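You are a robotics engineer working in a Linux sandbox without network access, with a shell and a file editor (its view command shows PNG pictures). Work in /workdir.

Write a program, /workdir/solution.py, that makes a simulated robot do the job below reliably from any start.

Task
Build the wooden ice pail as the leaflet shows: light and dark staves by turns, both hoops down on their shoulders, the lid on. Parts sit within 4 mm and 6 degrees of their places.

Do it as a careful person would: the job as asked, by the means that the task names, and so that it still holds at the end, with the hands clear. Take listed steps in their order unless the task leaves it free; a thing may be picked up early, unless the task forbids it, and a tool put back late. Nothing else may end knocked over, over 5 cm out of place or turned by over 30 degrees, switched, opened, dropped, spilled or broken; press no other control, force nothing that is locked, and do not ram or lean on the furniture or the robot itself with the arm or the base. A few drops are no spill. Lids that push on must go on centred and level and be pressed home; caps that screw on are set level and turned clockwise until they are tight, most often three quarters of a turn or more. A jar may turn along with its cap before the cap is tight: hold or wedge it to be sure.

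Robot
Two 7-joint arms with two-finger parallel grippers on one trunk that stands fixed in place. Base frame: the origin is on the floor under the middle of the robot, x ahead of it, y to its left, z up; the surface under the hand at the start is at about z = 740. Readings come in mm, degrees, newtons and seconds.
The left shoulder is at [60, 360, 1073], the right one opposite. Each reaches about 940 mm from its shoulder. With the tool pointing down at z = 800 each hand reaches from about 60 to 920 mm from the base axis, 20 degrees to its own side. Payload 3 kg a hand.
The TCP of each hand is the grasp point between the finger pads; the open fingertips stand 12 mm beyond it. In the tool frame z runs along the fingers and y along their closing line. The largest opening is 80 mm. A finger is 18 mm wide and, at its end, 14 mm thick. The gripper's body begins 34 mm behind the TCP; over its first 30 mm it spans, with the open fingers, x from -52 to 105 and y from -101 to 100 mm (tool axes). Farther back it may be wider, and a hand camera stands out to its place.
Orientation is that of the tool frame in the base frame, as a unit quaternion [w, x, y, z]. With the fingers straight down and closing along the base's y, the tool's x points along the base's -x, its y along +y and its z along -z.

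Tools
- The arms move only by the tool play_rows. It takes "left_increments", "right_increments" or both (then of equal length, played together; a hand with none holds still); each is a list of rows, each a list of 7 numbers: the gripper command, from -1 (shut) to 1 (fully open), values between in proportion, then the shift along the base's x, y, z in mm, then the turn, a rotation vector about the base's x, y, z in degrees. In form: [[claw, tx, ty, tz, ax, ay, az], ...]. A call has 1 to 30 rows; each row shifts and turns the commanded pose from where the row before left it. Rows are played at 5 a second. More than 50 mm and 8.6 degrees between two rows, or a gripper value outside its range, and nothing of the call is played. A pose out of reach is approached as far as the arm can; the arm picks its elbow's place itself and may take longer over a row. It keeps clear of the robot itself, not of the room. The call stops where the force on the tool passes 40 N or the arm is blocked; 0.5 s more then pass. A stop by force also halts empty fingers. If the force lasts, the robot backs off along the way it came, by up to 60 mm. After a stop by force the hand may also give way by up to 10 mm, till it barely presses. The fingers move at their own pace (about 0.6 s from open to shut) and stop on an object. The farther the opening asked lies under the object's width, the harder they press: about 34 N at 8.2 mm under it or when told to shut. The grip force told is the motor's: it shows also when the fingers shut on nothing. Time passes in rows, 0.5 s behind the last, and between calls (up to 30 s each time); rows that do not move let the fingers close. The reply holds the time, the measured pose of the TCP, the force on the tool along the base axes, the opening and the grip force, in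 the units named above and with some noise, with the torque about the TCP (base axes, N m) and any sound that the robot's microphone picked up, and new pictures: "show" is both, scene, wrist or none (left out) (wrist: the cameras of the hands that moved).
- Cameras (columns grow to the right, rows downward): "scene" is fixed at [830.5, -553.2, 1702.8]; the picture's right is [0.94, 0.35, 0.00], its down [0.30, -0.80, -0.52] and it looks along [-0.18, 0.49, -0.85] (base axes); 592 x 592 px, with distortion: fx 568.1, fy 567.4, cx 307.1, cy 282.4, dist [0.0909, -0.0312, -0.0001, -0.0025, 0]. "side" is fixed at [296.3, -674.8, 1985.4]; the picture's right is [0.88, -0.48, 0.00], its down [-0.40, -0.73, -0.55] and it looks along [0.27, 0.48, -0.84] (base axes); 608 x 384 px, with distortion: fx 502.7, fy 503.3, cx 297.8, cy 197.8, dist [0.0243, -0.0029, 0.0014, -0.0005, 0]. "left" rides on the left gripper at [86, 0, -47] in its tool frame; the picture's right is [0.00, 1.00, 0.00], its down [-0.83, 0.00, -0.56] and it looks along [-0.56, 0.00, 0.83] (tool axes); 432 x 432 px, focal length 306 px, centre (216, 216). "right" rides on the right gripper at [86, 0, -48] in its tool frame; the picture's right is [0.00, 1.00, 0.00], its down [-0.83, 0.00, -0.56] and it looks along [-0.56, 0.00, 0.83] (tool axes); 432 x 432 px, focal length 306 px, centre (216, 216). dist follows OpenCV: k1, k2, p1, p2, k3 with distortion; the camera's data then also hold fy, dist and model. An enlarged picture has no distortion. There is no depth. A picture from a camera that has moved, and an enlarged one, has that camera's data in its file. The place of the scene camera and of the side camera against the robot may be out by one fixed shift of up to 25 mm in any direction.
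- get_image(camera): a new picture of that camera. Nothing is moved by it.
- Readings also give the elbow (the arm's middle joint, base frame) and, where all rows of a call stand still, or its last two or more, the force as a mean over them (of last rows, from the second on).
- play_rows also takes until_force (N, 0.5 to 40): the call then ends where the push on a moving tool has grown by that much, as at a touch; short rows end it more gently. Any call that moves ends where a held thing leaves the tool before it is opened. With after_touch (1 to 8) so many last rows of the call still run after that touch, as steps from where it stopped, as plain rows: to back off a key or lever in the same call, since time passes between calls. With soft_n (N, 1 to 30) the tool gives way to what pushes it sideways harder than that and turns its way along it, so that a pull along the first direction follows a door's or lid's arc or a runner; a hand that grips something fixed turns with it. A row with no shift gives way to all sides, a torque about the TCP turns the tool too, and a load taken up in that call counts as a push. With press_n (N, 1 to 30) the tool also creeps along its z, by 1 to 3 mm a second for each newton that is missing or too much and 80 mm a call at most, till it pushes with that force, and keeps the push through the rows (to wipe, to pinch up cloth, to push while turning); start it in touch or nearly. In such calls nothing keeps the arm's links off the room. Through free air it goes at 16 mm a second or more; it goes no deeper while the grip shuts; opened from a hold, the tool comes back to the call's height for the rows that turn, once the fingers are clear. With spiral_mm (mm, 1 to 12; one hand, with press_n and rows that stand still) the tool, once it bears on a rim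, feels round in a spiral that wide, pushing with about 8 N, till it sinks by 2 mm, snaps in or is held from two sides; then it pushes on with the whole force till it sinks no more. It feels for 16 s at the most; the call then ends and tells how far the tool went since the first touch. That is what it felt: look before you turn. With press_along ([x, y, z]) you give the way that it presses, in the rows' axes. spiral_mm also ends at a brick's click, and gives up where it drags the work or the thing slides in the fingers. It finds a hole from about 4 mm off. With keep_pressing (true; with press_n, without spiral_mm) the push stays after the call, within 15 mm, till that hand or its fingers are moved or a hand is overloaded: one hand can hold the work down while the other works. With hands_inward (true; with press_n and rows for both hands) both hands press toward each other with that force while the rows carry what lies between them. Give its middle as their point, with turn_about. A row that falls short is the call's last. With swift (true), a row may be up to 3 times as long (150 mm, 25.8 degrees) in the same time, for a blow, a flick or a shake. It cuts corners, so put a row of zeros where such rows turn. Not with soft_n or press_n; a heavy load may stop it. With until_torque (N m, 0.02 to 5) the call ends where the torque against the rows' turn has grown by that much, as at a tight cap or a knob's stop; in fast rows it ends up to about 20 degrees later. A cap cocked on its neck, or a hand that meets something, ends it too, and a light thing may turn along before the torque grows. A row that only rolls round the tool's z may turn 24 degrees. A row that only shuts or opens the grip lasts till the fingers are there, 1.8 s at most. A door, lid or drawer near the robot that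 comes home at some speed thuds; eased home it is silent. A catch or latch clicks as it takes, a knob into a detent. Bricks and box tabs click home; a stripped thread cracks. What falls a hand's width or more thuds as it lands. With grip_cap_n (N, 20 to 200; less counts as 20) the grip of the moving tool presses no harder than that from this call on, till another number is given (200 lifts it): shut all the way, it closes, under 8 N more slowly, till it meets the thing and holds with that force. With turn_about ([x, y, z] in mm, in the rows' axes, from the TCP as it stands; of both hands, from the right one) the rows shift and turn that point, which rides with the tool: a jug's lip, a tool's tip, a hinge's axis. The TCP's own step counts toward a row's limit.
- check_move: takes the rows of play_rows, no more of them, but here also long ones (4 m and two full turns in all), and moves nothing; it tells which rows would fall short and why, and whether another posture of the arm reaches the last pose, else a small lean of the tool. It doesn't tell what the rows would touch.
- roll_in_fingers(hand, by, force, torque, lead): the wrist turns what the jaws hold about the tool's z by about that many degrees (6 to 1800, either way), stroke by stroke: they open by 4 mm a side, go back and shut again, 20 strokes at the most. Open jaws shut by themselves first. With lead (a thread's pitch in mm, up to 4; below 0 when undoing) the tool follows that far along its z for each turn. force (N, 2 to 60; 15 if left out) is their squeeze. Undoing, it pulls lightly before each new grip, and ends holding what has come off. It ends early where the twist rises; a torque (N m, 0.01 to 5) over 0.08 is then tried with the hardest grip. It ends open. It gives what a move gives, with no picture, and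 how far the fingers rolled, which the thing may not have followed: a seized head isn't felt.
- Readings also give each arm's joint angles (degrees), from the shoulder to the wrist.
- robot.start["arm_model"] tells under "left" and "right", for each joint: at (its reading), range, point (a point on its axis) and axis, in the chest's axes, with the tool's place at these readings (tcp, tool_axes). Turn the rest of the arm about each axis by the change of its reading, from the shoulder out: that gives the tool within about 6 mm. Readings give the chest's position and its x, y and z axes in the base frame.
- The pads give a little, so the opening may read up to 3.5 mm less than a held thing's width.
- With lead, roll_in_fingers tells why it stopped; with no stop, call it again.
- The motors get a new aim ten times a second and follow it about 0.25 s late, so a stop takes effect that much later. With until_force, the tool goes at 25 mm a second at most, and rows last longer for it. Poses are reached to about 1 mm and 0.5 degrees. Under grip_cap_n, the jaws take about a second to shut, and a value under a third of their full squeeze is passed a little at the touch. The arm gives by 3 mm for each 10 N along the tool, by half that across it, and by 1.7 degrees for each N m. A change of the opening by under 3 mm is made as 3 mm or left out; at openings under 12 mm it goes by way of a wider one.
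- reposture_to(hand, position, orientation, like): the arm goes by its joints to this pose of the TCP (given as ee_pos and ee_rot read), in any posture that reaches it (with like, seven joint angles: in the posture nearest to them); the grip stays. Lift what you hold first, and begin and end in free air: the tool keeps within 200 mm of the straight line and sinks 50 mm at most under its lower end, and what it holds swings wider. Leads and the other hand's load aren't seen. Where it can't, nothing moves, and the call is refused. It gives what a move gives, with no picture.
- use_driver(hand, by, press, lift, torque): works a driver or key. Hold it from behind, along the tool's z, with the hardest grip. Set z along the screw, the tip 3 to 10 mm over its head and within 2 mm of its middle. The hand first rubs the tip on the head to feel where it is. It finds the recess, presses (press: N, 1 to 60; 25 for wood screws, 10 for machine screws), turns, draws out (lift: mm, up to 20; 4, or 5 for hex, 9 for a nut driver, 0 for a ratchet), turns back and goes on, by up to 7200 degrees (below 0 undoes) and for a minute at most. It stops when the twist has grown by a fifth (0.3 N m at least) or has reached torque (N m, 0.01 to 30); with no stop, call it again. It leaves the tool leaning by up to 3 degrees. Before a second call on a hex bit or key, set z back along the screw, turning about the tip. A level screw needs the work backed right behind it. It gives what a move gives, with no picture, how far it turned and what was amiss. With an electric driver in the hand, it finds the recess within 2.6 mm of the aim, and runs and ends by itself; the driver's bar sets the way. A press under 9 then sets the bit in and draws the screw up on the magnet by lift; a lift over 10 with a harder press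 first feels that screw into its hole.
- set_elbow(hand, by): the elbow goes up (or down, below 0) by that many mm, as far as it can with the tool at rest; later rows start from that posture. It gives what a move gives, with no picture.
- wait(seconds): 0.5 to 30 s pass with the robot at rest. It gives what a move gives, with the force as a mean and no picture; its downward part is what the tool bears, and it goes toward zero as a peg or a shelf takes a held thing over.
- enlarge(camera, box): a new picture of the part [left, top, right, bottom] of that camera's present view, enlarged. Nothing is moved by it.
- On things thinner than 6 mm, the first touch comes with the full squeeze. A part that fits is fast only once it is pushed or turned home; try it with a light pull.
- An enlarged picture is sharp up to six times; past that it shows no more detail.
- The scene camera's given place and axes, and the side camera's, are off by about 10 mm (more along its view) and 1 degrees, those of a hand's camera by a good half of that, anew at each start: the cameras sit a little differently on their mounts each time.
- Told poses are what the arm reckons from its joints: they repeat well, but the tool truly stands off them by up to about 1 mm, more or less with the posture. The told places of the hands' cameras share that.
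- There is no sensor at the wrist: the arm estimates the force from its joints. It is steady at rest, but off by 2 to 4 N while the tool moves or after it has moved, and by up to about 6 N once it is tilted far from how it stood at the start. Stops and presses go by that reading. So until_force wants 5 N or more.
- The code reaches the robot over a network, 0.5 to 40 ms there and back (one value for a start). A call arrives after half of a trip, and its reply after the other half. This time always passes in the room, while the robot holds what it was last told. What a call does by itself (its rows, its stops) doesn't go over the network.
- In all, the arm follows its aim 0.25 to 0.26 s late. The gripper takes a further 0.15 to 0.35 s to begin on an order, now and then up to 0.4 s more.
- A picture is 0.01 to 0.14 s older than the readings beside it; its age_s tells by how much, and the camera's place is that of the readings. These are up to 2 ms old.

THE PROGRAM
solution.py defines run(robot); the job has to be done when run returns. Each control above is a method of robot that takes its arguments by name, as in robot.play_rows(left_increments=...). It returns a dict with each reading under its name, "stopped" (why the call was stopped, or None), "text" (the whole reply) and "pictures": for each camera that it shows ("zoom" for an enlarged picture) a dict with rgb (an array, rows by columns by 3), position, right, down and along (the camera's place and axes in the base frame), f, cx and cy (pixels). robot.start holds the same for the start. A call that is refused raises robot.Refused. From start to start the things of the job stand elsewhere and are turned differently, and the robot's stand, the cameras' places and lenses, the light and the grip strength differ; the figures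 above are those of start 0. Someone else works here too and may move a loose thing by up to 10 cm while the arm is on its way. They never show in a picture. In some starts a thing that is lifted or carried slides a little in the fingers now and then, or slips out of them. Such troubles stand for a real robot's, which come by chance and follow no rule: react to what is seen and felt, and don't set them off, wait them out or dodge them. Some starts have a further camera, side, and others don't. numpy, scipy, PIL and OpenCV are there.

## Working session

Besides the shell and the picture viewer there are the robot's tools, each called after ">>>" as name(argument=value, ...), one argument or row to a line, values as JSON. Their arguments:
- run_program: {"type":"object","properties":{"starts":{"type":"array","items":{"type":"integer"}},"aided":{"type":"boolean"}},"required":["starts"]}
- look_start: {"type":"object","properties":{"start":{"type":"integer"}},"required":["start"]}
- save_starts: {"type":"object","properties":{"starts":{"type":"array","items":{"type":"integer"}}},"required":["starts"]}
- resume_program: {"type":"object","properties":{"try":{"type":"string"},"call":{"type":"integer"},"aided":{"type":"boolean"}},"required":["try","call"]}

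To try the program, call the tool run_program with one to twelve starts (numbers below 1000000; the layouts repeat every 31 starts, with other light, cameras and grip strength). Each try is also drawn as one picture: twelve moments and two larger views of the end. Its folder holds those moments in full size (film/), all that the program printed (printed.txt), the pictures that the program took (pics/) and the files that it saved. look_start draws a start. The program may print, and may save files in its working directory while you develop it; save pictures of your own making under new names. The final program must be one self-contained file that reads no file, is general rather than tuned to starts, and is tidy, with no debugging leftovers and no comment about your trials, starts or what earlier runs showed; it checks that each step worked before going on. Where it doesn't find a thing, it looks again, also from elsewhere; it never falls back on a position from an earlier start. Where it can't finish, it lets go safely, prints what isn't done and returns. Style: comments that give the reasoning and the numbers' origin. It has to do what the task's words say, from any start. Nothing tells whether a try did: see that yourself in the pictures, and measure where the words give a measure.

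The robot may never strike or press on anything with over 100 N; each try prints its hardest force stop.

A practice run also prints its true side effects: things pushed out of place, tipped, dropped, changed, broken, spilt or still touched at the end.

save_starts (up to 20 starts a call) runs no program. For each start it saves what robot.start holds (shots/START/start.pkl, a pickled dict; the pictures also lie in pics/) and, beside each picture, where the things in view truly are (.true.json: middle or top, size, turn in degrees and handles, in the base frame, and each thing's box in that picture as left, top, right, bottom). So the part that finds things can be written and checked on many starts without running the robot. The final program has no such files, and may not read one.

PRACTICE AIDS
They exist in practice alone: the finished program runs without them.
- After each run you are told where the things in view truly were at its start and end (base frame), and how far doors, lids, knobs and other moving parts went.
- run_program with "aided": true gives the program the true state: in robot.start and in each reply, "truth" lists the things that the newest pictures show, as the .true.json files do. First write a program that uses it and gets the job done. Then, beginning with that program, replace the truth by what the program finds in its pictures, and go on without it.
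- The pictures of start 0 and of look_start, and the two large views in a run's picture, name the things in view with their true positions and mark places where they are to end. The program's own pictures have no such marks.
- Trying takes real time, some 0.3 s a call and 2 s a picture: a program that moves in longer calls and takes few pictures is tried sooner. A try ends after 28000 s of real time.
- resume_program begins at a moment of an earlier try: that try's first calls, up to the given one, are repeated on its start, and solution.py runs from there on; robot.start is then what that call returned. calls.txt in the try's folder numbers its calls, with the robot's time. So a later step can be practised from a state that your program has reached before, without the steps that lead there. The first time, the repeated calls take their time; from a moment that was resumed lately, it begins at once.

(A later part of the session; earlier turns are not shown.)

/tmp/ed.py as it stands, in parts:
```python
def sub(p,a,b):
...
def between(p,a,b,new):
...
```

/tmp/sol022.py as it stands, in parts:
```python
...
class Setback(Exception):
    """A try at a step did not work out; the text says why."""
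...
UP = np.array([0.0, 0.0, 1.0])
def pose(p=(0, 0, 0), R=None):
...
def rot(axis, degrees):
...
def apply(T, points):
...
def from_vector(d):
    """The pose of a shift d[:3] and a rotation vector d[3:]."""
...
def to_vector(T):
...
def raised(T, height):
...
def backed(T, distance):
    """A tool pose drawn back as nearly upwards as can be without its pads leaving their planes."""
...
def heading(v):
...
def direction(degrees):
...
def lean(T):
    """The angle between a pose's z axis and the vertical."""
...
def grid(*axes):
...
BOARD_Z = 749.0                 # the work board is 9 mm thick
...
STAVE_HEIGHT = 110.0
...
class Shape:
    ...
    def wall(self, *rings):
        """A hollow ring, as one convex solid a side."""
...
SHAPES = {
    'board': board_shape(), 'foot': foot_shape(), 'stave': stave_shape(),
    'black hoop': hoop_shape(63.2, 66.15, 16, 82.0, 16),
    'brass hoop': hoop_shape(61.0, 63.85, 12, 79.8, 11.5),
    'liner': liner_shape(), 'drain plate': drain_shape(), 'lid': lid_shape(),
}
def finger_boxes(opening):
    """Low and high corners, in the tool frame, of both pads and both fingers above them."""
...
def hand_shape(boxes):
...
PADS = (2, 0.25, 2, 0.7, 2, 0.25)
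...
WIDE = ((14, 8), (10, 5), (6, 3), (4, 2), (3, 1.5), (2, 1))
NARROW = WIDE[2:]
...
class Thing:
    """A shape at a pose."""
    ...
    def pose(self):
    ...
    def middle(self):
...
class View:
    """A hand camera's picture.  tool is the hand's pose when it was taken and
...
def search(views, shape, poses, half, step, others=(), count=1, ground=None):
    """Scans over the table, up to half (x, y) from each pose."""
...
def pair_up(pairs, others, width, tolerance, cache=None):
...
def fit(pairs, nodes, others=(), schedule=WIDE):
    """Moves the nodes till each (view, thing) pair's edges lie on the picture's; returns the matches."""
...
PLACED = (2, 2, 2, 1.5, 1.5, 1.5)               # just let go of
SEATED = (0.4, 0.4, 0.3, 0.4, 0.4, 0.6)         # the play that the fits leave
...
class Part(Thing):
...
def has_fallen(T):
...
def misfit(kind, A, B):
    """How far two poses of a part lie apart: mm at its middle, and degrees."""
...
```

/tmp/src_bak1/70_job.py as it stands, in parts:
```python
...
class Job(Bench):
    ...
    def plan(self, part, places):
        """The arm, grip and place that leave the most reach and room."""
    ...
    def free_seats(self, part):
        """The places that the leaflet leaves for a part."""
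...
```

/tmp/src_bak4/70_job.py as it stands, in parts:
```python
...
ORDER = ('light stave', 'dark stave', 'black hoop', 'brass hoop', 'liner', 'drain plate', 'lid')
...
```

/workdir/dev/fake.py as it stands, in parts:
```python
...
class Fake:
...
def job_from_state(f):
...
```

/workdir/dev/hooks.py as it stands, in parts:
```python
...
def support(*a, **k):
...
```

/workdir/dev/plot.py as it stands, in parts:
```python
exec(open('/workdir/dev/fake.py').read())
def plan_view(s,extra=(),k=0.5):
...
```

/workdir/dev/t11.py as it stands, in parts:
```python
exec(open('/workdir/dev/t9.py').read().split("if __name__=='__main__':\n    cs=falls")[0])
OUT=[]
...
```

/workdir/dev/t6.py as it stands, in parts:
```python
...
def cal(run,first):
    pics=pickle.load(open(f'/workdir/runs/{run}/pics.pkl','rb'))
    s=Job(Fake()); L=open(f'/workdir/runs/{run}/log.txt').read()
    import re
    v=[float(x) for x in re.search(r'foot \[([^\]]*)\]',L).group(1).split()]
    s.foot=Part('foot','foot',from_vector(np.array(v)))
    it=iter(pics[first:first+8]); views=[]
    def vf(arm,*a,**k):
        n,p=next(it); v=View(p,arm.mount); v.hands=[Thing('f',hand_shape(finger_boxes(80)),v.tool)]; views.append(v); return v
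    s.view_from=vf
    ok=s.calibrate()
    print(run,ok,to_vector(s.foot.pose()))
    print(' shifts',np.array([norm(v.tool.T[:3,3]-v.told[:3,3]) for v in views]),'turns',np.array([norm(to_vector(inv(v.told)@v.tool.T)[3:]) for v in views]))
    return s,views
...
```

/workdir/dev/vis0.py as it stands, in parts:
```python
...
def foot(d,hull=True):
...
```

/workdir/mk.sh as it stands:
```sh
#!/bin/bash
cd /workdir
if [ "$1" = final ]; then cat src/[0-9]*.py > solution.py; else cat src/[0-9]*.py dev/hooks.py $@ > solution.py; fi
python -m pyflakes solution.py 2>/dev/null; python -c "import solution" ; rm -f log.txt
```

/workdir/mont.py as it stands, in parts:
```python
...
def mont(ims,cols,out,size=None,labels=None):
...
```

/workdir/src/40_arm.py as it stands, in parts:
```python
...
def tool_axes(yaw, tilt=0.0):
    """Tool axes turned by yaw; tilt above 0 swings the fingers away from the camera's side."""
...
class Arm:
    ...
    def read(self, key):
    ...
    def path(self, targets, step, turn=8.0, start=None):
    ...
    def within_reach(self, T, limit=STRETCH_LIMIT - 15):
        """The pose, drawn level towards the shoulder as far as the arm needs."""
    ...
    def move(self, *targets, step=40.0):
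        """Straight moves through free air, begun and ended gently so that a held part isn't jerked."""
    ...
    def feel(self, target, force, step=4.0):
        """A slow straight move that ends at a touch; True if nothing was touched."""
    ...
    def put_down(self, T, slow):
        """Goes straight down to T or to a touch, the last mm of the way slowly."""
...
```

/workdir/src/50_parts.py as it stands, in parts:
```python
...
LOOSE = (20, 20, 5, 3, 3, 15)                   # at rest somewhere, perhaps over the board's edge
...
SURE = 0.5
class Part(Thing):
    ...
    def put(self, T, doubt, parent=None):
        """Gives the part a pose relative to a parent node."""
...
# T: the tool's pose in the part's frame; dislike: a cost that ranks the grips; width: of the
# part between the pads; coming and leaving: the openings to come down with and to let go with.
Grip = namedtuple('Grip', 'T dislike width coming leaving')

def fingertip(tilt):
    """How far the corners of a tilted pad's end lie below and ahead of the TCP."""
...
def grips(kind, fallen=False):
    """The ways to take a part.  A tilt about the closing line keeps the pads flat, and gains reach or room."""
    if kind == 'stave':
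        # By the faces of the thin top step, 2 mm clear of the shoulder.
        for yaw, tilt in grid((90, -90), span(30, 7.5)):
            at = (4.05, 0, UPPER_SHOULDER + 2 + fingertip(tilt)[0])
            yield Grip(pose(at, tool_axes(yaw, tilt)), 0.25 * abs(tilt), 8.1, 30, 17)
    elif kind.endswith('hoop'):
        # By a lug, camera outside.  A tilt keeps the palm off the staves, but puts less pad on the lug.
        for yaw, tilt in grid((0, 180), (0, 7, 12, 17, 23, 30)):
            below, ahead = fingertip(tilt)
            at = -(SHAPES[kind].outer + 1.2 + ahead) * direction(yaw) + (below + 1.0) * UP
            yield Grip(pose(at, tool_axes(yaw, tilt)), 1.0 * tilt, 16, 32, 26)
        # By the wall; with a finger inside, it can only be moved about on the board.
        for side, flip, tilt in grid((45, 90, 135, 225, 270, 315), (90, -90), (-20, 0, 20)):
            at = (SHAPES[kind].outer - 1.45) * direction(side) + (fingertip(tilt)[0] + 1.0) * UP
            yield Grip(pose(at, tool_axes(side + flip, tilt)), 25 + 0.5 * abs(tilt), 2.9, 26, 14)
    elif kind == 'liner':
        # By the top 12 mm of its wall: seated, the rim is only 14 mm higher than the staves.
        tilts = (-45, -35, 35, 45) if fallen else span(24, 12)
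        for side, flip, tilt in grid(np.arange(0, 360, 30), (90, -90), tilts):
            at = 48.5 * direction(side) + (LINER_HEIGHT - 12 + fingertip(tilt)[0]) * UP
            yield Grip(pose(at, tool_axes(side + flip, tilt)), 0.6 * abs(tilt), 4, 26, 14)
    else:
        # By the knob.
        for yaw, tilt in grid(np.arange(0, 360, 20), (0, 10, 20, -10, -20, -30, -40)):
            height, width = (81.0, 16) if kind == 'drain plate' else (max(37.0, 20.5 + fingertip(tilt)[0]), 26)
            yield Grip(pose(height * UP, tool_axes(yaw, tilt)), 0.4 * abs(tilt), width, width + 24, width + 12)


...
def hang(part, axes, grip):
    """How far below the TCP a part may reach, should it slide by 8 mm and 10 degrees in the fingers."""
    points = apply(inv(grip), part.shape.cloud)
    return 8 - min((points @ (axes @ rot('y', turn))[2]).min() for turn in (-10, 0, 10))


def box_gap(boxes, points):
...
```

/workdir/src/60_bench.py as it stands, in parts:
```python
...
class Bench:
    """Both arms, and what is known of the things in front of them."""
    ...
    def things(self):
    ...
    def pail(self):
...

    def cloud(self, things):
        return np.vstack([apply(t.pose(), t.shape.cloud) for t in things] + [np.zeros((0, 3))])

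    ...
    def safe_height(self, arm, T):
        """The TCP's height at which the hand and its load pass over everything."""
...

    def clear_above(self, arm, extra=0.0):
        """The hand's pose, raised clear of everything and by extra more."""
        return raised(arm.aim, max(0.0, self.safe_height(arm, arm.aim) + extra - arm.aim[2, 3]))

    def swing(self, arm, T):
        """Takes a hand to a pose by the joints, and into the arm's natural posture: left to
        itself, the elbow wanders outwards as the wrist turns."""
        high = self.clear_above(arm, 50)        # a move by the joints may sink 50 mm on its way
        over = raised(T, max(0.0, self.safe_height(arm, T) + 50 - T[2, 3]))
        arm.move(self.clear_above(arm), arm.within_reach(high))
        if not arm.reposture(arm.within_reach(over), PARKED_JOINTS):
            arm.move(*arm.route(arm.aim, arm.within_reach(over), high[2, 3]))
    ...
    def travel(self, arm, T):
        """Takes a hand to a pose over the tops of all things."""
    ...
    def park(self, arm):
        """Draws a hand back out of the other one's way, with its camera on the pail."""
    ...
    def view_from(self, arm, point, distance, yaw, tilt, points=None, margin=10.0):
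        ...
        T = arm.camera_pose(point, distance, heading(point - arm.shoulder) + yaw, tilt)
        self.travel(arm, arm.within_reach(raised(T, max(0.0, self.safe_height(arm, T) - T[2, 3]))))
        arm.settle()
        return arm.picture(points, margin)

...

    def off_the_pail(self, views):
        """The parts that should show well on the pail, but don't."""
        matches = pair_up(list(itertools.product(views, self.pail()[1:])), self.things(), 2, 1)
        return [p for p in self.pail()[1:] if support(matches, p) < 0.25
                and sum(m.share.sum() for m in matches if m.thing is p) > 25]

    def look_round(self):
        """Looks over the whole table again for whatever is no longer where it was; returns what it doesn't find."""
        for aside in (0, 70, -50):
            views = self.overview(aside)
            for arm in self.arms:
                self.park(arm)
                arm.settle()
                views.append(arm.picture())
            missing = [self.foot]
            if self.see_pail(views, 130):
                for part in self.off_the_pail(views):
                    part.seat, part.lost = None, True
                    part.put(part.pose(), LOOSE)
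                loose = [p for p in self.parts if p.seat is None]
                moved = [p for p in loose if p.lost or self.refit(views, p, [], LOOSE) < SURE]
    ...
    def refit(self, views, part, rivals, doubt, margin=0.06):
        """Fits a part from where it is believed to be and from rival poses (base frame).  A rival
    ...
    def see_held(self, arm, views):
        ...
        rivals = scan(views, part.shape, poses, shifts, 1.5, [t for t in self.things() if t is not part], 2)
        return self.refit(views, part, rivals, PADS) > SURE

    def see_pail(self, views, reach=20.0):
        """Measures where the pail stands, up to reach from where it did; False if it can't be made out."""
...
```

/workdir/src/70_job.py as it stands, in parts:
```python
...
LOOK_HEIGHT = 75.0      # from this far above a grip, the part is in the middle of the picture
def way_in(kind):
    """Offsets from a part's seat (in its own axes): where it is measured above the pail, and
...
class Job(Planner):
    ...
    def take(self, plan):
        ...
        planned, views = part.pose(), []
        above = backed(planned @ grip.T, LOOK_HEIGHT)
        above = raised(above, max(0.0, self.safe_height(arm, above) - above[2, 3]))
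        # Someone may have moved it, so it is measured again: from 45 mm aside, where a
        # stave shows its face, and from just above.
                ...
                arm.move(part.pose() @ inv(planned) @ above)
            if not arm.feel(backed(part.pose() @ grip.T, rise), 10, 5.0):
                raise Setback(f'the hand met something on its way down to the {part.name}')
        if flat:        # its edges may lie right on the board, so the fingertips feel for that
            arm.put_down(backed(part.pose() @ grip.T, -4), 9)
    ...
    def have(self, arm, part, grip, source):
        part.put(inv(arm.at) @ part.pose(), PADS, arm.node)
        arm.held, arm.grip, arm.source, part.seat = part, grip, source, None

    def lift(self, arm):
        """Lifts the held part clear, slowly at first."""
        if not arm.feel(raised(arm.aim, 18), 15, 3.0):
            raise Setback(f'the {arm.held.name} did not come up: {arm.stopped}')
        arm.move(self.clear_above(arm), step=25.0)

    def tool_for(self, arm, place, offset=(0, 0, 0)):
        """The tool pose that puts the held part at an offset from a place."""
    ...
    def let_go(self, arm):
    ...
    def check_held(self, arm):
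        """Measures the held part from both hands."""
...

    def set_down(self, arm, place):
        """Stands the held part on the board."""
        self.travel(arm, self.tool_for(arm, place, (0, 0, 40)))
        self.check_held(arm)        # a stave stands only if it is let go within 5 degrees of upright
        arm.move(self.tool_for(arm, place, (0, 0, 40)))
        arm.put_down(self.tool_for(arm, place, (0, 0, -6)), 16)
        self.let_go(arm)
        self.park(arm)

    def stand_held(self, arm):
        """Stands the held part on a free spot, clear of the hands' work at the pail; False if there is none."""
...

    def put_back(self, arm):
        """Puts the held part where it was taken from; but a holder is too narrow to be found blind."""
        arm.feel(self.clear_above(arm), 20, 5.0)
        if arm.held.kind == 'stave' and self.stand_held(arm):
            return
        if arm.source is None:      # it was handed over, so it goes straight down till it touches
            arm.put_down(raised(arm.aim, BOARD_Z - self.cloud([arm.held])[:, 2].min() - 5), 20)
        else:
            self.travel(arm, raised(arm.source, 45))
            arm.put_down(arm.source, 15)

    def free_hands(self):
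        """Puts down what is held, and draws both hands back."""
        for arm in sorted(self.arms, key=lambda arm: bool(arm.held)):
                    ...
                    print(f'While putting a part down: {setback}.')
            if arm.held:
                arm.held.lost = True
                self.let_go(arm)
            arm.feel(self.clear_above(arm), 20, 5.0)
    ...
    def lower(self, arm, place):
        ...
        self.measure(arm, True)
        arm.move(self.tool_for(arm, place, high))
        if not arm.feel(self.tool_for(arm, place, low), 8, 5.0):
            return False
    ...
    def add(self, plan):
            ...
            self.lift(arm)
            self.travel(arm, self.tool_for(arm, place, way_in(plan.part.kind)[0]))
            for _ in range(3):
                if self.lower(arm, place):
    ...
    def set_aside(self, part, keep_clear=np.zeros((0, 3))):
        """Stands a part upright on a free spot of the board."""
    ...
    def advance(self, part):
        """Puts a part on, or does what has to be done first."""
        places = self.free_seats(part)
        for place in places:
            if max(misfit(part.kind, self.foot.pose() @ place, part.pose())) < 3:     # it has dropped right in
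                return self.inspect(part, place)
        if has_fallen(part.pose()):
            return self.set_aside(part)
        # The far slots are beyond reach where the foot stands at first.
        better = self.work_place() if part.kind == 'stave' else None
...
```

>>> resume_program(
  try="027_start62",
  call=348,
)

```text
start 62: the program ran to its end; ended at 590 s after 51 calls; force stops 0; side effects: pail low is still touched; picture: runs/029_start62/film.png
truly, at the start (base frame, mm): pail foot middle [770.0, -28.0, 764.0], turned -90.0 degrees; light stave middle [625.0, 77.0, 804.0], turned -90.0 degrees; dark stave middle [624.0, -133.0, 804.0], turned -90.0 degrees; light stave middle [625.0, 160.0, 804.0], turned -90.0 degrees; dark stave middle [624.0, -216.0, 804.0], turned -90.0 degrees; light stave middle [625.0, 243.0, 804.0], turned -90.0 degrees; dark stave middle [624.0, -299.0, 804.0], turned -90.0 degrees; light stave middle [625.0, 326.0, 804.0], turned -90.0 degrees; dark stave middle [624.0, -382.0, 804.0], turned -90.0 degrees; black hoop middle [794.0, 369.0, 757.0], turned 37.0 degrees; brass hoop middle [754.0, -393.0, 755.0], turned 165.0 degrees; steel liner middle [779.0, 141.0, 801.0], turned 82.0 degrees; drain plate middle [718.0, -193.0, 793.0], turned -90.0 degrees; pail lid middle [836.0, -210.0, 770.0], turned -177.0 degrees; grey work board middle [740.0, -28.0, 750.0], turned -90.0 degrees; door lever middle [389.0, 622.0, 1021.0], turned to -0.0 degrees (shut 0.0, open 40.0)
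truly, at the end (base frame, mm): pail foot middle [721.0, -28.0, 764.0], turned -76.0 degrees; light stave middle [664.0, -42.0, 814.0], turned -76.0 degrees; dark stave middle [672.0, 3.0, 814.0], turned -121.0 degrees; light stave middle [707.0, 29.0, 814.0], turned -166.0 degrees; dark stave middle [690.0, -78.0, 814.0], turned -31.0 degrees; light stave middle [735.0, -85.0, 814.0], turned 14.0 degrees; dark stave middle [771.0, -58.0, 814.0], turned 59.0 degrees; light stave middle [778.0, -14.0, 814.0], turned 103.0 degrees; dark stave middle [751.0, 22.0, 814.0], turned 148.0 degrees; black hoop middle [795.0, 370.0, 925.0], turned 37.0 degrees; brass hoop middle [754.0, -393.0, 755.0], turned 165.0 degrees; steel liner middle [779.0, 141.0, 801.0], turned 82.0 degrees; drain plate middle [718.0, -193.0, 793.0], turned -90.0 degrees; pail lid middle [836.0, -210.0, 770.0], turned -177.0 degrees; grey work board middle [740.0, -28.0, 750.0], turned -90.0 degrees
truly, parts that move: door lever turns from 0 (shut) to 40 (open) degrees: -0 at the start, -0 to -0 on the way, -0 at the end
Traceback (most recent call last):
  File "solution.py", line 2174, in run
    try: _run(r)
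         ~~~~^^^
  File "solution.py", line 2033, in run
    trouble = job.build()
  File "solution.py", line 2023, in build
    self.advance(self.to_do()[0])
    ~~~~~~~~~~~~^^^^^^^^^^^^^^^^^
  File "solution.py", line 2097, in g
    try: r = f(self, *a, **k)
             ~^^^^^^^^^^^^^^^
  File "solution.py", line 2004, in advance
    return self.add(plan)
           ~~~~~~~~^^^^^^
  File "solution.py", line 2097, in g
    try: r = f(self, *a, **k)
             ~^^^^^^^^^^^^^^^
  File "solution.py", line 1879, in add
    self.lift(arm)
    ~~~~~~~~~^^^^^
  File "solution.py", line 2215, in _lift1
    raise SystemError
SystemError
calls 51 pics 20 robot time 589.4 real 75 cpu 8 elbows 425.9 -307.1
```

```bash
cd /workdir && grep -v PARTS runs/029_start62/log.txt | grep -E "took|check held|STOP|SETB|again|plan|TEXT|before" | cut -c1-220
```

```text
[   2 t   0.0]  plan black hoop left cost 34.1 slot 0 [720.29 -28.17] yaw 37>14 tilt 10>10 stretch 569 604 []
[  13 t 550.3]    before shut [-2.14  0.36  1.07  0.08 -0.37 -0.06] [-1.3, 0.8, 0.5]
[  14 t 551.7]   took black hoop w 15.8 f 22.5 inhand [ 2.3  -0.38 -0.99 -0.26 -0.18  0.04] [] F [-0.5, 1.0, 0.5]
[  19 t 557.2]   check held True [ 0.56 -0.11 -0.32 -0.16  0.83 -0.21] [0.67, 0.69] w 15.8
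[  23 t 562.2]   check held True [ 0.32  0.07 -0.94  0.04  1.62 -0.01] [0.75, 0.74, 0.74] w 15.8
[  27 t 567.1]   check held True [ 0.61 -0.08 -0.41 -0.25  0.98 -0.25] [0.64, 0.63] w 15.8
[  31 t 571.2]   check held True [ 0.36  0.08 -0.96  0.05  1.62 -0.02] [0.74, 0.73] w 15.8
[  35 t 575.0]   check held True [ 0.57 -0.04 -0.43 -0.34  1.04 -0.27] [0.63, 0.66] w 15.8
[  39 t 579.0]   check held True [ 0.36  0.08 -0.97  0.06  1.67 -0.01] [0.74, 0.74, 0.74] w 15.8
[  43 t 582.6]   check held True [ 0.43 -0.03 -0.36 -0.23  1.11 -0.22] [0.63, 0.64] w 15.8
[  47 t 586.2]   check held True [ 0.37  0.07 -0.98  0.06  1.71 -0.01] [0.74, 0.73, 0.74] w 15.8
[  51 t 589.4]   check held True [ 0.65 -0.08 -0.44 -0.25  1.08 -0.26] [0.65, 0.63] w 15.8
    return self.add(plan)
```

```bash
cd /workdir && cat /tmp/ed.py && cat > /tmp/e1.py <<'E'
import sys; sys.path.insert(0,'/tmp')
from ed import *
sub('src/50_parts.py', """# part between the pads; coming and leaving: the openings to come down with and to let go with.
Grip = namedtuple('Grip', 'T dislike width coming leaving')""",
"""# part between the pads; coming and leaving: the openings to come down with and to let go with;
# lead: the open fingers come down this far short of T (in the part's axes), and go on as far past it.
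Grip = namedtuple('Grip', 'T dislike width coming leaving lead', defaults=[np.zeros(3)])""")
sub('src/50_parts.py', """        # By a lug, camera outside.  A tilt keeps the palm off the staves, but puts less pad on the lug.
        for yaw, tilt in grid((0, 180), (0, 7, 12, 17, 23, 30)):
            below, ahead = fingertip(tilt)
            at = -(SHAPES[kind].outer + 1.2 + ahead) * direction(yaw) + (below + 1.0) * UP
            yield Grip(pose(at, tool_axes(yaw, tilt)), 1.0 * tilt, 16, 32, 26)
""", """        # By a lug, camera outside.  Friction alone lets the hoop droop in a weak grip, so the pads' corners
        # are set against the foot of its wall.  A tilt keeps the palm off the staves, but raises those corners.
        for yaw, tilt in grid((0, 180), (0, 6, 11, 17, 23, 30)):
            below, ahead = fingertip(tilt)
            at = -(SHAPES[kind].outer + ahead) * direction(yaw) + (below + 0.4) * UP
            yield Grip(pose(at, tool_axes(yaw, tilt)), 1.5 * tilt, 16, 32, 26, 1.2 * direction(yaw) - 0.6 * UP)
""")
sub('src/50_parts.py', """    \"\"\"How far below the TCP a part may reach, should it slide by 8 mm and 10 degrees in the fingers.\"\"\"
    points = apply(inv(grip), part.shape.cloud)
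    return 8 - min((points @ (axes @ rot('y', turn))[2]).min() for turn in (-10, 0, 10))
""", """    \"\"\"How far below the TCP a part may reach, should it slide by 8 mm and 10 degrees in the
    fingers; a hoop, held far from its middle, by 20 degrees.\"\"\"
    points, slide = apply(inv(grip), part.shape.cloud), 20 if part.kind.endswith('hoop') else 10
    return 8 - min((points @ (axes @ rot('y', turn))[2]).min() for turn in (-slide, 0, slide))
""")
sub('src/70_job.py', """            if not arm.feel(backed(part.pose() @ grip.T, rise), 10, 5.0):
                raise Setback(f'the hand met something on its way down to the {part.name}')
""", """            if not arm.feel(backed(part.pose() @ pose(-grip.lead) @ grip.T, rise), 10, 5.0):
                raise Setback(f'the hand met something on its way down to the {part.name}')
        if grip.lead.any():         # this pushes the part on by a millimetre
            arm.feel(part.pose() @ pose(grip.lead) @ grip.T, 7, 1.2)
            part.put(arm.at @ inv(grip.T), LOOSE)
""")
sub('src/60_bench.py', """    def clear_above(self, arm, extra=0.0):
        \"\"\"The hand's pose, raised clear of everything and by extra more.\"\"\"
        return raised(arm.aim, max(0.0, self.safe_height(arm, arm.aim) + extra - arm.aim[2, 3]))

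    def swing(self, arm, T):
        \"\"\"Takes a hand to a pose by the joints, and into the arm's natural posture: left to
        itself, the elbow wanders outwards as the wrist turns.\"\"\"
        high = self.clear_above(arm, 50)        # a move by the joints may sink 50 mm on its way
        over = raised(T, max(0.0, self.safe_height(arm, T) + 50 - T[2, 3]))
        arm.move(self.clear_above(arm), arm.within_reach(high))
""", """    def clear(self, arm, T, extra=0.0):
        \"\"\"A tool pose, raised clear of everything and by extra more.\"\"\"
        return raised(T, max(0.0, self.safe_height(arm, T) + extra - T[2, 3]))

    def swing(self, arm, T):
        \"\"\"Takes a hand to a pose by the joints, and into the arm's natural posture: left to
        itself, the elbow wanders outwards as the wrist turns.\"\"\"
        high, over = (self.clear(arm, U, 50) for U in (arm.aim, T))     # such a move may sink 50 mm on its way
        arm.move(self.clear(arm, arm.aim), arm.within_reach(high))
""")
sub('src/60_bench.py', "arm.within_reach(raised(T, max(0.0, self.safe_height(arm, T) - T[2, 3])))", "arm.within_reach(self.clear(arm, T))")
sub('src/60_bench.py', """        if arm.held:
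            lowest = min(lowest, -hang(arm.held, T[:3, :3], inv(arm.held.node.T)))
""", """        if arm.held and arm.held.lost:      # it may hang any way
            lowest = min(lowest, -norm(apply(arm.held.node.T, arm.held.shape.cloud), axis=1).max())
        elif arm.held:
            lowest = min(lowest, -hang(arm.held, T[:3, :3], inv(arm.held.node.T)))
""")
sub('src/60_bench.py', """        return self.refit(views, part, rivals, PADS) > SURE
""", """        part.lost = self.refit(views, part, rivals, PADS) < SURE
        return not part.lost
""")
sub('src/70_job.py', """        above = backed(planned @ grip.T, LOOK_HEIGHT)
        above = raised(above, max(0.0, self.safe_height(arm, above) - above[2, 3]))
""", """        above = self.clear(arm, backed(planned @ grip.T, LOOK_HEIGHT))
""")
sub('src/70_job.py', "arm.move(self.clear_above(arm), step=25.0)", "arm.move(self.clear(arm, arm.aim), step=25.0)")
between('src/70_job.py', "    def set_down(self, arm, place):", "    def stand_held(self, arm):", """    def set_down(self, arm, place):
        \"\"\"Stands the held part on the board.\"\"\"
        self.travel(arm, self.clear(arm, self.tool_for(arm, place)))
        self.check_held(arm)        # a stave stands only if it is let go within 5 degrees of upright
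        arm.move(self.clear(arm, self.tool_for(arm, place)))
        arm.put_down(self.tool_for(arm, place, (0, 0, -6)), 16)
        self.let_go(arm)
        self.park(arm)

""")
between('src/70_job.py', "    def put_back(self, arm):", "    def free_hands(self):", """    def put_back(self, arm):
        \"\"\"Puts the held part where it was taken from; but a holder is too narrow to be found blind.\"\"\"
        arm.feel(self.clear(arm, arm.aim), 20, 5.0)
        if arm.held.kind == 'stave' and self.stand_held(arm):
            return
        if arm.source is None:      # it was handed over, so it goes straight down till it touches
            arm.put_down(raised(arm.aim, BOARD_Z - self.cloud([arm.held])[:, 2].min() - 5), 20)
        else:
            arm.held.lost = True
            self.travel(arm, self.clear(arm, arm.source))
            arm.put_down(arm.source, 15)

""")
sub('src/70_job.py', "            arm.feel(self.clear_above(arm), 20, 5.0)\n        for arm", "            arm.feel(self.clear(arm, arm.aim), 20, 5.0)\n        for arm")
sub('src/70_job.py', """            self.travel(arm, self.tool_for(arm, place, way_in(plan.part.kind)[0]))
""", """            self.travel(arm, self.clear(arm, self.tool_for(arm, place, way_in(plan.part.kind)[0])))
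""")
sub('src/70_job.py', """        arm.move(self.tool_for(arm, place, high))
        if not arm.feel""", """        T = self.tool_for(arm, place, high)
        arm.move(raised(T, max(0.0, arm.aim[2, 3] - T[2, 3])), T)       # a drooping part is levelled first
        if not arm.feel""")
E
python /tmp/e1.py; grep -n clear_above src/*.py dev/*.py; cat dev/fake.py; cat runs/026_start62/pics/466_left.json
```

```text
def sub(p,a,b):
    p='/workdir/'+p; s=open(p).read(); assert s.count(a)==1,(p,s.count(a),a); open(p,'w').write(s.replace(a,b))
def between(p,a,b,new):
    p='/workdir/'+p; s=open(p).read(); i=s.index(a); j=s.index(b,i) if b else len(s); open(p,'w').write(s[:i]+new+s[j:])
dev/t11.py:5:def _lift(s,a): a.at=a.aim=s.clear_above(a)
exec(open('/workdir/dev/lib.py').read())
import json
class Fake:
    class Refused(Exception): pass
    start=pickle.load(open('/workdir/shots/0/start.pkl','rb'))
def job_from_state(f):
    s=Job(Fake()); st=pickle.load(open(f,'rb'))
    for a,T in zip(s.arms,st['mounts']): a.mount.T=T
    ts=[Part(n,k,T) for n,k,T,seat in st['things']]
    s.board,s.foot,s.parts=ts[0],ts[1],ts[2:]
    for t,(n,k,T,seat) in zip(ts,st['things']):
        t.seat=seat
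        if seat is not None: t.put(seat,SEATED,s.foot.node)
    return s
Bench.make_way=lambda s,a:None
Arm.can_follow=lambda s,t:True
def truth(n):
    out={}
    for f in glob.glob(f'/workdir/shots/{n}/**/*.true.json',recursive=True):
        d=json.load(open(f)); d=d if isinstance(d,list) else d['things']
        for t in d:
            if 'centre' in t: out[(t['name'],round(t['centre'][0]),round(t['centre'][1]))]=t
    return list(out.values())
def job_from_truth(n):
    s=Job(Fake()); ts=truth(n)
    L=sorted([t for t in ts if t['name']=='light stave'],key=lambda t:t['centre'][1]); yaw=L[0]['yaw']+90
    B=pose((*L[0]['centre'][:2],BOARD_Z),rot('z',yaw))@pose((115.5,-105,0))
    s.board=Part('board','board',B)
    for k,h in enumerate(HOLDERS): s.parts.append(Part('light stave' if k<4 else 'dark stave','stave',B@pose(h+(6.5,0,0),rot('z',180))))
    names={'pail foot':'foot','black hoop':'black hoop','brass hoop':'brass hoop','steel liner':'liner','drain plate':'drain plate','pail lid':'lid'}
    for t in ts:
        if t['name'] in names:
            k=names[t['name']]; y=t['yaw'] if k!='foot' else 15+wrap(t['yaw']-15,45)
            p=Part(k,k,pose((*t['centre'][:2],BOARD_Z),rot('z',y)))
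            if k=='foot': s.foot=p
            else: s.parts.append(p)
    assert len(s.parts)==13,(n,len(s.parts))
    for a in s.arms: a.at=a.aim=pose((500,-330*a.side,1090),tool_axes(40*a.side,28))
    return s
{"position": [474.8, 229.5, 1127.7], "right": [0.0038, 1.0, 0.0004], "down": [0.8283, -0.0033, 0.5602], "along": [0.5602, -0.0018, -0.8284], "f": 305.8, "cx": 216.0, "cy": 216.0, "age_s": 0.025}
```

```bash
cd /workdir && cat > /tmp/e2.py <<'E'
import sys; sys.path.insert(0,'/tmp')
from ed import *
sub('src/70_job.py', """        self.check_held(arm)        # a stave stands only if it is let go within 5 degrees of upright
        arm.move(self.clear(arm, self.tool_for(arm, place)))
""", """        if self.check_held(arm):    # a stave stands only if it is let go within 5 degrees of upright
            self.descend(arm, self.tool_for(arm, place, (0, 0, 40)))
""")
sub('src/70_job.py', """    def set_down(self, arm, place):""", """    def descend(self, arm, T):
        \"\"\"Lines the tool up over a pose, which levels a part that has slid, and only then goes down.\"\"\"
        arm.move(raised(T, max(0.0, arm.aim[2, 3] - T[2, 3])), T)

    def set_down(self, arm, place):""")
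sub('src/70_job.py', """        T = self.tool_for(arm, place, high)
        arm.move(raised(T, max(0.0, arm.aim[2, 3] - T[2, 3])), T)       # a drooping part is levelled first
""", """        self.descend(arm, self.tool_for(arm, place, high))
""")
sub('src/70_job.py', "arm.held, arm.grip, arm.source, part.seat = part, grip, source, None", "arm.held, arm.grip, arm.source = part, grip, source\n        part.seat, part.lost = None, False")
sub('dev/t11.py', "s.clear_above(a)", "s.clear(a,a.aim)")
E
python /tmp/e2.py; cat dev/lib.py; cat > dev/t20.py <<'E'
exec(open('/workdir/dev/fake.py').read())
from PIL import Image
import time
def load(s,run,ns):
    vs=[]
    for n in ns:
        f=glob.glob(f'/workdir/runs/{run}/pics/{n:03d}_*.png')[0]; d=json.load(open(f[:-3]+'json')); d['rgb']=np.array(Image.open(f).convert('RGB'))
        vs.append(View(d,s.arms[d['position'][1]<-20].mount)); vs[-1].hands=[Thing('f',hand_shape(finger_boxes(80)),vs[-1].tool)]
    return vs
if __name__=='__main__':
  for ns in ((466,469,473,477,479,482),(460,461),(390,391)):
    s=job_from_state('/workdir/runs/027_start62/state0348.pkl')
    vs=load(s,'026_start62',ns)
    print(s.see_pail(vs,20),to_vector(s.foot.pose()))
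    t=time.time()
    ms=pair_up(list(itertools.product(vs,s.pail()[1:])),s.things(),2,1)
    for p in s.pail()[1:]:
        out=[]
        for tip in (0,4,8,12,16,20):
            p.put(p.seat@from_vector((0,0,tip*0.4,0,tip,0)),(2,2,4,2,2,2),s.foot.node)
            sc=support(fit([(v,p) for v in vs],[p.node],[t for t in s.things() if t is not p],NARROW if 0 else WIDE))
            out.append('%.2f(%.0f,%.0f)'%(sc,*misfit('stave',p.seat,p.node.T)))
        p.put(p.seat,SEATED,s.foot.node)
        print(p.name,'%4.0f'%heading(p.seat[:3,0]),'%.2f/%d'%(support(ms,p),sum(m.share.sum() for m in ms if m.thing is p)),*out)
    print(time.time()-t)
E
./mk.sh final; OMP_NUM_THREADS=1 python dev/t20.py
```

```text
import glob,pickle,time,sys,os
sys.path.insert(0,'/workdir')
exec(compile(''.join(open(f).read() for f in sorted(glob.glob('/workdir/src/[0-9]*.py'))),'src','exec'))
from mont import mont
np.set_printoptions(precision=2,suppress=True,linewidth=150)
def overlay(view,things,others=(),k=2,matches=None):
    im=cv2.resize(view.rgb,None,fx=k,fy=k,interpolation=cv2.INTER_CUBIC)
    for t in things:
        e=view.edges_of(t,others)
        if len(e[0])<3: continue
        m=Match(view,t,e,2,1)
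        u=view.pixels(apply(inv(view.camera())@t.pose(),e[0]))
        for p,h in zip(u,m.hits):
            cv2.circle(im,tuple(int(round(v*16)) for v in (p+0.5)*k-0.5),16,(0,255,0) if h else (255,0,0),-1,cv2.LINE_AA,4)
    return im
True [730.4  -33.45 749.16  -0.28  -0.22  13.52]
light stave  180 0.66/181 0.68(1,1) 0.68(1,0) 0.53(7,5) 0.40(12,13) 0.41(14,17) 0.37(15,17)
light stave   90 0.67/151 0.67(1,3) 0.66(1,3) 0.61(1,2) 0.35(9,14) 0.32(15,19) 0.32(24,23)
light stave  -90 0.59/139 0.68(2,3) 0.50(2,5) 0.52(10,5) 0.46(14,12) 0.46(17,15) 0.41(19,20)
light stave    0 0.78/64 0.87(2,1) 0.83(2,0) 0.64(2,3) 0.40(10,8) 0.39(11,10) 0.31(16,15)
dark stave  135 0.56/153 0.67(2,2) 0.59(2,1) 0.50(5,4) 0.42(11,10) 0.37(12,17) 0.33(14,21)
dark stave -135 0.72/194 0.74(1,2) 0.73(1,2) 0.43(9,7) 0.41(22,11) 0.37(23,15) 0.44(18,18)
dark stave  -45 0.49/105 0.53(3,2) 0.40(4,3) 0.38(9,6) 0.30(19,14) 0.77(23,22) 0.78(22,23)
dark stave   45 0.70/117 0.73(1,1) 0.63(4,2) 0.63(5,4) 0.54(6,6) 0.40(11,12) 0.40(15,17)
2.1507275104522705
True [731.37 -33.67 748.73  -0.21  -0.04  13.57]
light stave  180 0.59/180 0.60(2,1) 0.36(6,4) 0.28(12,9) 0.19(13,11) 0.23(15,15) 0.26(18,21)
light stave   90 0.73/151 0.61(3,3) 0.55(2,3) 0.44(6,2) 0.20(10,11) 0.14(18,22) 0.17(21,25)
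light stave  -90 0.54/110 0.73(2,3) 0.37(2,3) 0.20(5,10) 0.18(10,12) 0.14(15,16) 0.11(18,22)
light stave    0 0.83/57 0.84(2,2) 0.54(1,2) 0.22(7,8) 0.13(9,12) 0.13(16,18) 0.17(19,20)
dark stave  135 0.63/138 0.60(1,1) 0.39(5,2) 0.31(5,4) 0.13(7,12) 0.19(14,21) 0.20(17,24)
dark stave -135 0.74/103 0.70(2,2) 0.50(2,4) 0.42(7,7) 0.30(10,12) 0.23(16,20) 0.27(18,20)
dark stave  -45 0.26/68 0.34(3,1) 0.36(3,3) 0.28(9,8) 0.26(12,15) 0.31(15,21) 0.65(22,23)
dark stave   45 0.71/118 0.66(1,2) 0.44(3,4) 0.29(7,9) 0.28(11,14) 0.20(14,16) 0.27(21,20)
1.2608323097229004
True [721.62 -27.88 748.82  -0.18   0.1   13.56]
light stave  180 0.80/180 0.80(0,0) 0.41(2,6) 0.24(7,10) 0.16(13,15) 0.19(15,15) 0.16(19,21)
light stave   90 0.77/152 0.78(0,0) 0.78(0,0) 0.43(1,6) 0.15(13,14) 0.14(17,24) 0.13(20,22)
light stave  -90 0.83/155 0.83(0,0) 0.80(1,0) 0.26(5,9) 0.22(7,14) 0.15(14,17) 0.09(18,20)
light stave    0 0.86/76 0.88(1,0) 0.46(3,3) 0.21(7,9) 0.18(10,12) 0.10(12,15) 0.10(19,19)
dark stave  135 0.77/160 0.77(0,1) 0.49(5,3) 0.31(12,10) 0.16(12,16) 0.16(15,20) 0.14(18,20)
dark stave -135 0.72/132 0.81(0,0) 0.55(3,3) 0.46(7,8) 0.36(12,15) 0.32(15,16) 0.26(17,23)
dark stave  -45 0.82/104 0.85(1,0) 0.79(1,0) 0.40(3,7) 0.36(15,13) 0.24(16,16) 0.12(16,21)
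dark stave   45 0.85/128 0.85(1,0) 0.43(2,5) 0.25(6,10) 0.18(11,14) 0.17(15,16) 0.19(18,19)
1.2500033378601074
```

```bash
cd /workdir && cat > /tmp/e3.py <<'E'
import sys; sys.path.insert(0,'/tmp')
from ed import *
between('src/60_bench.py', "    def off_the_pail(self, views):", "    def look_round(self):", """    def off_the_pail(self, views):
        \"\"\"The parts that should show well in their places on the pail, but don't; each with its likeliest pose.\"\"\"
        matches, off = pair_up(list(itertools.product(views, self.pail()[1:])), self.things(), 2, 1), {}
        for part in self.pail()[1:]:
            if sum(m.share.sum() for m in matches if m.thing is part) > 25:
                seat = part.pose()
                if part.kind == 'stave':
                    # Its neighbours' edges pass for its own, so poses that lean out of the groove are tried too.
                    rivals = [seat @ from_vector((0, 0, 0.4 * tip, 0, tip, 0)) for tip in range(4, 25, 4)]
                    self.refit(views, part, rivals, PLACED, 0.12)
                if support(matches, part) < 0.25 or misfit(part.kind, seat, part.pose())[1] > 6:
                    off[part] = part.pose()
                part.put(part.seat, SEATED, self.foot.node)
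        return off

""")
sub('src/60_bench.py', """                for part in self.off_the_pail(views):
                    part.seat, part.lost = None, True
                    part.put(part.pose(), LOOSE)
""", """                for part, T in self.off_the_pail(views).items():
                    part.seat, part.lost = None, lean(T) < 6
                    part.put(T, LOOSE)
""")
sub('src/60_bench.py', """    def cloud(self, things):""", """    def is_on_pail(self, part):
        \"\"\"Whether a part is somewhere on or in the pail, be it in its place or not.\"\"\"
        return norm((part.middle() - self.foot.middle())[:2]) < 72

    def cloud(self, things):""")
sub('src/70_job.py', """        \"\"\"Lifts the held part clear, slowly at first.\"\"\"
        if not arm.feel(raised(arm.aim, 18), 15, 3.0):""", """        \"\"\"Lifts the held part clear, slowly for as long as it may catch on something.\"\"\"
        if not arm.feel(raised(arm.aim, STAVE_HEIGHT if self.is_on_pail(arm.held) else 18), 15, 3.0):""")
sub('src/70_job.py', """        places = self.free_seats(part)
        for place in places:
""", """        places = self.free_seats(part)
        for place in places:
""")
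sub('src/70_job.py', """        if has_fallen(part.pose()):
            return self.set_aside(part)
        # The far""", """        early = [p for name in ORDER[max(2, ORDER.index(part.name) + 1):] for p in self.parts
                 if p.name == name and self.is_on_pail(p)]
        if early:                   # these shut its way in
            return self.set_aside(early[-1])
        if has_fallen(part.pose()):
            return self.set_aside(part)
        # The far""")
E
python /tmp/e3.py; cat > dev/t21.py <<'E'
exec(open('/workdir/dev/fake.py').read())
def case_job(run,cs,pics):
    s=Job(Fake()); c=cs[-1]
    ts=[Part(n,k,T) for n,k,T,seat in c['things']]
    s.board,s.foot,s.parts=ts[0],ts[1],ts[2:]
    for t,(n,k,T,seat) in zip(ts,c['things']):
        t.seat=seat
        if seat is not None: t.put(seat,SEATED,s.foot.node)
    vs=[]
    for c in cs:
        a=s.arms[c['arm']=='right']; a.mount.T=c['mount']
        v=View(pics[c['pic']][1],a.mount); v.tool.T=c['tool']; v.hands=[Thing('f',hand_shape(finger_boxes(c['width'])),v.tool)]; vs.append(v)
    return s,vs
def groups(run,tags):
    cases=pickle.load(open(f'/workdir/runs/{run}/cases.pkl','rb')); pics=pickle.load(open(f'/workdir/runs/{run}/pics.pkl','rb'))
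    gs=[]
    for c in cases:
        if c['tag'] in tags:
            if gs and gs[-1][-1]['tag']==c['tag'] and all((a[2]==b[2]).all() for a,b in zip(gs[-1][-1]['things'],c['things'])) and c['n']-gs[-1][-1]['n']<6: gs[-1].append(c)
            else: gs.append([c])
    return gs,pics
if __name__=='__main__':
  _rf=Bench.refit
  for d in sorted(glob.glob('/workdir/runs/02[25]_*'))[int(sys.argv[1])::2]:
    run=d.split('/')[-1]; gs,pics=groups(run,('insp','survey')); n=0; out=[]
    for cs in gs:
        if sum(t[3] is not None for t in cs[-1]['things'])<1 or n>22: continue
        s,vs=case_job(run,cs[-6:],pics); n+=1
        for p,T in s.off_the_pail(vs).items(): out.append((cs[-1]['n'],p.name,np.round(misfit(p.kind,p.pose(),T))))
    print(run,n,out,flush=True)
E
./mk.sh final; for k in 0 1; do OMP_NUM_THREADS=1 python dev/t21.py $k > /tmp/o$k.txt 2>&1 & done; wait; cat /tmp/o0.txt /tmp/o1.txt
python - <<'E'
import glob,re,collections
c=collections.Counter(); n=0; took=collections.Counter()
for f in sorted(glob.glob('/workdir/runs/*/log.txt')):
    last=None
    for l in open(f):
        m=re.search(r'took (\w+ ?\w*) w',l)
        if m: last=m.group(1); took[last]+=1
        if 'DROPPED' in l: last=None
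        if last and ('held thing left' in l and 'STOP' in l or 'has slipped out' in l): c[last]+=1; last=None
print(c,took)
E
```

```text
022_start33 14 []
022_start36 16 []
022_start44 14 []
022_start47 15 []
022_start57 14 []
022_start59 14 []
025_start31 21 []
025_start34 23 []
025_start39 23 []
025_start50 20 []
025_start55 23 []
022_start35 14 []
022_start37 9 []
022_start46 15 []
022_start51 14 []
022_start58 15 []
022_start60 16 []
025_start32 20 []
025_start38 23 []
025_start48 23 []
025_start54 22 []
025_start61 21 []
Counter({'light stave': 10, 'dark stave': 7, 'brass hoop': 4, 'black hoop': 2, 'liner': 1}) Counter({'light stave': 317, 'dark stave': 192, 'black hoop': 39, 'liner': 38, 'brass hoop': 36, 'drain plate': 32, 'lid': 28})
```

```bash
cd /workdir && for s in 54 55 34 38 61; do echo "== $s"; grep -E "DROPPED|again|SETBACK|plan none" runs/025_start$s/log.txt | sed -E 's/\s+/ /g' | cut -c1-170 | awk '!seen[substr($0,16,40)]++' | head -12; ls runs/025_start$s/state*.pkl | tail -16 | sed 's/.*state//; s/.pkl//' | tr '\n' ' '; echo; done
```

```text
== 54
[ 57 t 101.4] SETBACK in add the left arm was stopped on its way: stopped in row 6 (left hand): the held thing left the tool; the commanded pose is now the measured one [
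[ 84 t 136.5] again light stave found [678.34 57.92 804.73] lean 0 xz -0.00 [0.71, 0.7, 0.56, 0.38, 0.34, 0.31]
[ 419 t 654.1] DROPPED black hoop near [724.46 203.19 934.5 ]
[ 419 t 654.1] SETBACK in add dropped on purpose []
[ 444 t 687.1] again black hoop found [806.46 150.14 811.68] lean 55 xz -0.42 [0.73, 0.66, 0.65, 0.64, 0.57, 0.56]
[ 444 t 687.1] plan none black hoop
[ 444 t 687.1] SETBACK in set_aside no way to move the black hoop []
0334 0370 0404 0444 0464 0484 0504 0524 0544 0564 0584 0604 0624 0644 0664 0684 
== 55
[ 118 t 189.9] SETBACK in lift the left arm was stopped on its way: stopped in row 6 (left hand): the held thing left the tool; the commanded pose is now the measured one
[ 143 t 222.9] again light stave found [615.02 204.18 804.8 ] lean 0 xz -0.01 [0.84, 0.84, 0.84, 0.83, 0.83, 0.5]
[ 400 t 632.6] DROPPED black hoop near [694.75 205.95 933. ]
[ 400 t 632.6] SETBACK in add dropped on purpose []
[ 425 t 666.6] again black hoop found [745.19 110.48 807.81] lean 54 xz 0.58 [0.72, 0.68, 0.66, 0.65, 0.64, 0.47]
[ 425 t 666.6] plan none black hoop
[ 425 t 666.6] SETBACK in set_aside no way to move the black hoop []
0314 0350 0384 0425 0445 0465 0485 0505 0525 0545 0565 0585 0605 0625 0645 0665 
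== 34
[ 361 t 552.0] DROPPED black hoop near [708.72 410.22 889.94]
[ 361 t 552.0] SETBACK in lift dropped on purpose []
[ 386 t 585.0] again black hoop found [765.88 354.92 757.2 ] lean 0 xz -0.00 [0.83, 0.76, 0.75, 0.75, 0.55, 0.48]
[ 437 t 693.8] DROPPED brass hoop near [660.21 -54.74 931.92]
[ 437 t 693.8] SETBACK in add dropped on purpose []
[ 462 t 727.6] again brass hoop found [925.63 149.3 788.32] lean 41 xz 0.55 [0.57, 0.56, 0.56, 0.55, 0.55, 0.55]
[ 462 t 727.6] plan none brass hoop
[ 462 t 727.6] SETBACK in set_aside no way to move the brass hoop []
0346 0386 0422 0462 0482 0502 0522 0542 0562 0582 0602 0622 0642 0662 0682 0702 
== 38
[ 361 t 552.5] DROPPED liner near [ 576.8 -158.42 915.83]
[ 361 t 552.5] SETBACK in set_down dropped on purpose []
[ 386 t 586.5] again liner found [ 582.36 -174.05 809.84] lean 159 xz 0.35 [0.79, 0.78, 0.78, 0.78, 0.77, 0.77]
[ 436 t 697.8] DROPPED brass hoop near [ 701.12 -172.88 937.42]
[ 436 t 697.8] SETBACK in add dropped on purpose []
[ 461 t 731.3] again brass hoop found [ 875.82 -162.5 764.67] lean 9 xz -0.15 [0.83, 0.83, 0.76, 0.76, 0.75, 0.75]
[ 475 t 790.9] SETBACK in take the fingers missed the lid []
0345 0386 0421 0461 0498 0535 0572 0609 0646 0683 0721 0758 0795 0832 0869 0906 
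== 61
[ 363 t 557.1] DROPPED black hoop near [717.18 217.58 934.94]
[ 363 t 557.1] SETBACK in add dropped on purpose []
[ 388 t 590.2] again black hoop found [781.03 164.67 810.81] lean 58 xz -0.60 [0.65, 0.58, 0.57, 0.57, 0.48, 0.48]
[ 466 t 738.7] DROPPED brass hoop near [ 823.12 -421.48 888.87]
[ 466 t 738.7] SETBACK in lift dropped on purpose []
[ 491 t 773.0] again brass hoop found [ 842.57 -350.8 755.16] lean 0 xz 0.00 [0.75, 0.67, 0.66, 0.66, 0.55, 0.55]
[ 577 t 926.8] DROPPED drain plate near [ 764.45 -140.34 873.21]
[ 602 t 960.6] again drain plate found [ 763.57 -140.84 793.56] lean 0 xz -0.00 [0.78, 0.52, 0.41, 0.38, 0.35, 0.33]
[ 653 t1060.2] SETBACK in take the lid is not where it was []
[ 676 t1094.9] again lid found [ 906.04 -178.56 770.03] lean 1 xz 0.01 [0.77, 0.62, 0.58, 0.45, 0.45, 0.42]
[ 701 t1159.2] SETBACK in measure the lid is not seen in the fingers [0.54, 0.74, 0.47, 0.48]
[ 732 t1212.8] again lid found [ 906.21 -179.06 769.85] lean 1 xz -0.00 [0.76, 0.76, 0.65, 0.51, 0.45, 0.44]
0244 0278 0314 0348 0388 0417 0452 0491 0526 0561 0602 0643 0676 0732 0783 0822 
```

```bash
cd /workdir && for s in 54 55 34 38; do ls runs/025_start$s/o0{4,3}*_survey.jpg | sed 's/.*\/o//; s/_survey.jpg//' | awk '$1>400' | head -14 | tr '\n' ' '; echo; done; python - <<'E'
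import sys,glob; sys.path.insert(0,'/workdir')
from mont import *
ims=[];lab=[]
for s,lo in ((54,420),(55,400),(34,438),(38,437)):
    fs=[f for f in sorted(glob.glob(f'runs/025_start{s}/o*_survey.jpg')) if int(f.split('/o')[-1][:4])>lo][:6]
    for k in ((0,1,4) if s!=38 else (2,3,5)): ims.append(np.array(Image.open(fs[k]))); lab.append(f'{s} '+fs[k][-16:-11])
mont(ims,3,'v/a.png',size=(480,480),labels=lab)
E
```

```text
0429 0432 0436 0439 0441 0444 0449 0452 0456 0459 0461 0464 0469 0472 
0410 0413 0417 0420 0422 0425 0430 0433 0437 0440 0442 0445 0450 0453 
0447 0450 0454 0457 0459 0462 0467 0470 0474 0477 0479 0482 0487 0490 
0446 0449 0453 0456 0458 0461 0483 0486 0490 0493 0495 0498 ls: cannot access 'runs/025_start54/o03*_survey.jpg': No such file or directory
ls: cannot access 'runs/025_start55/o03*_survey.jpg': No such file or directory
```

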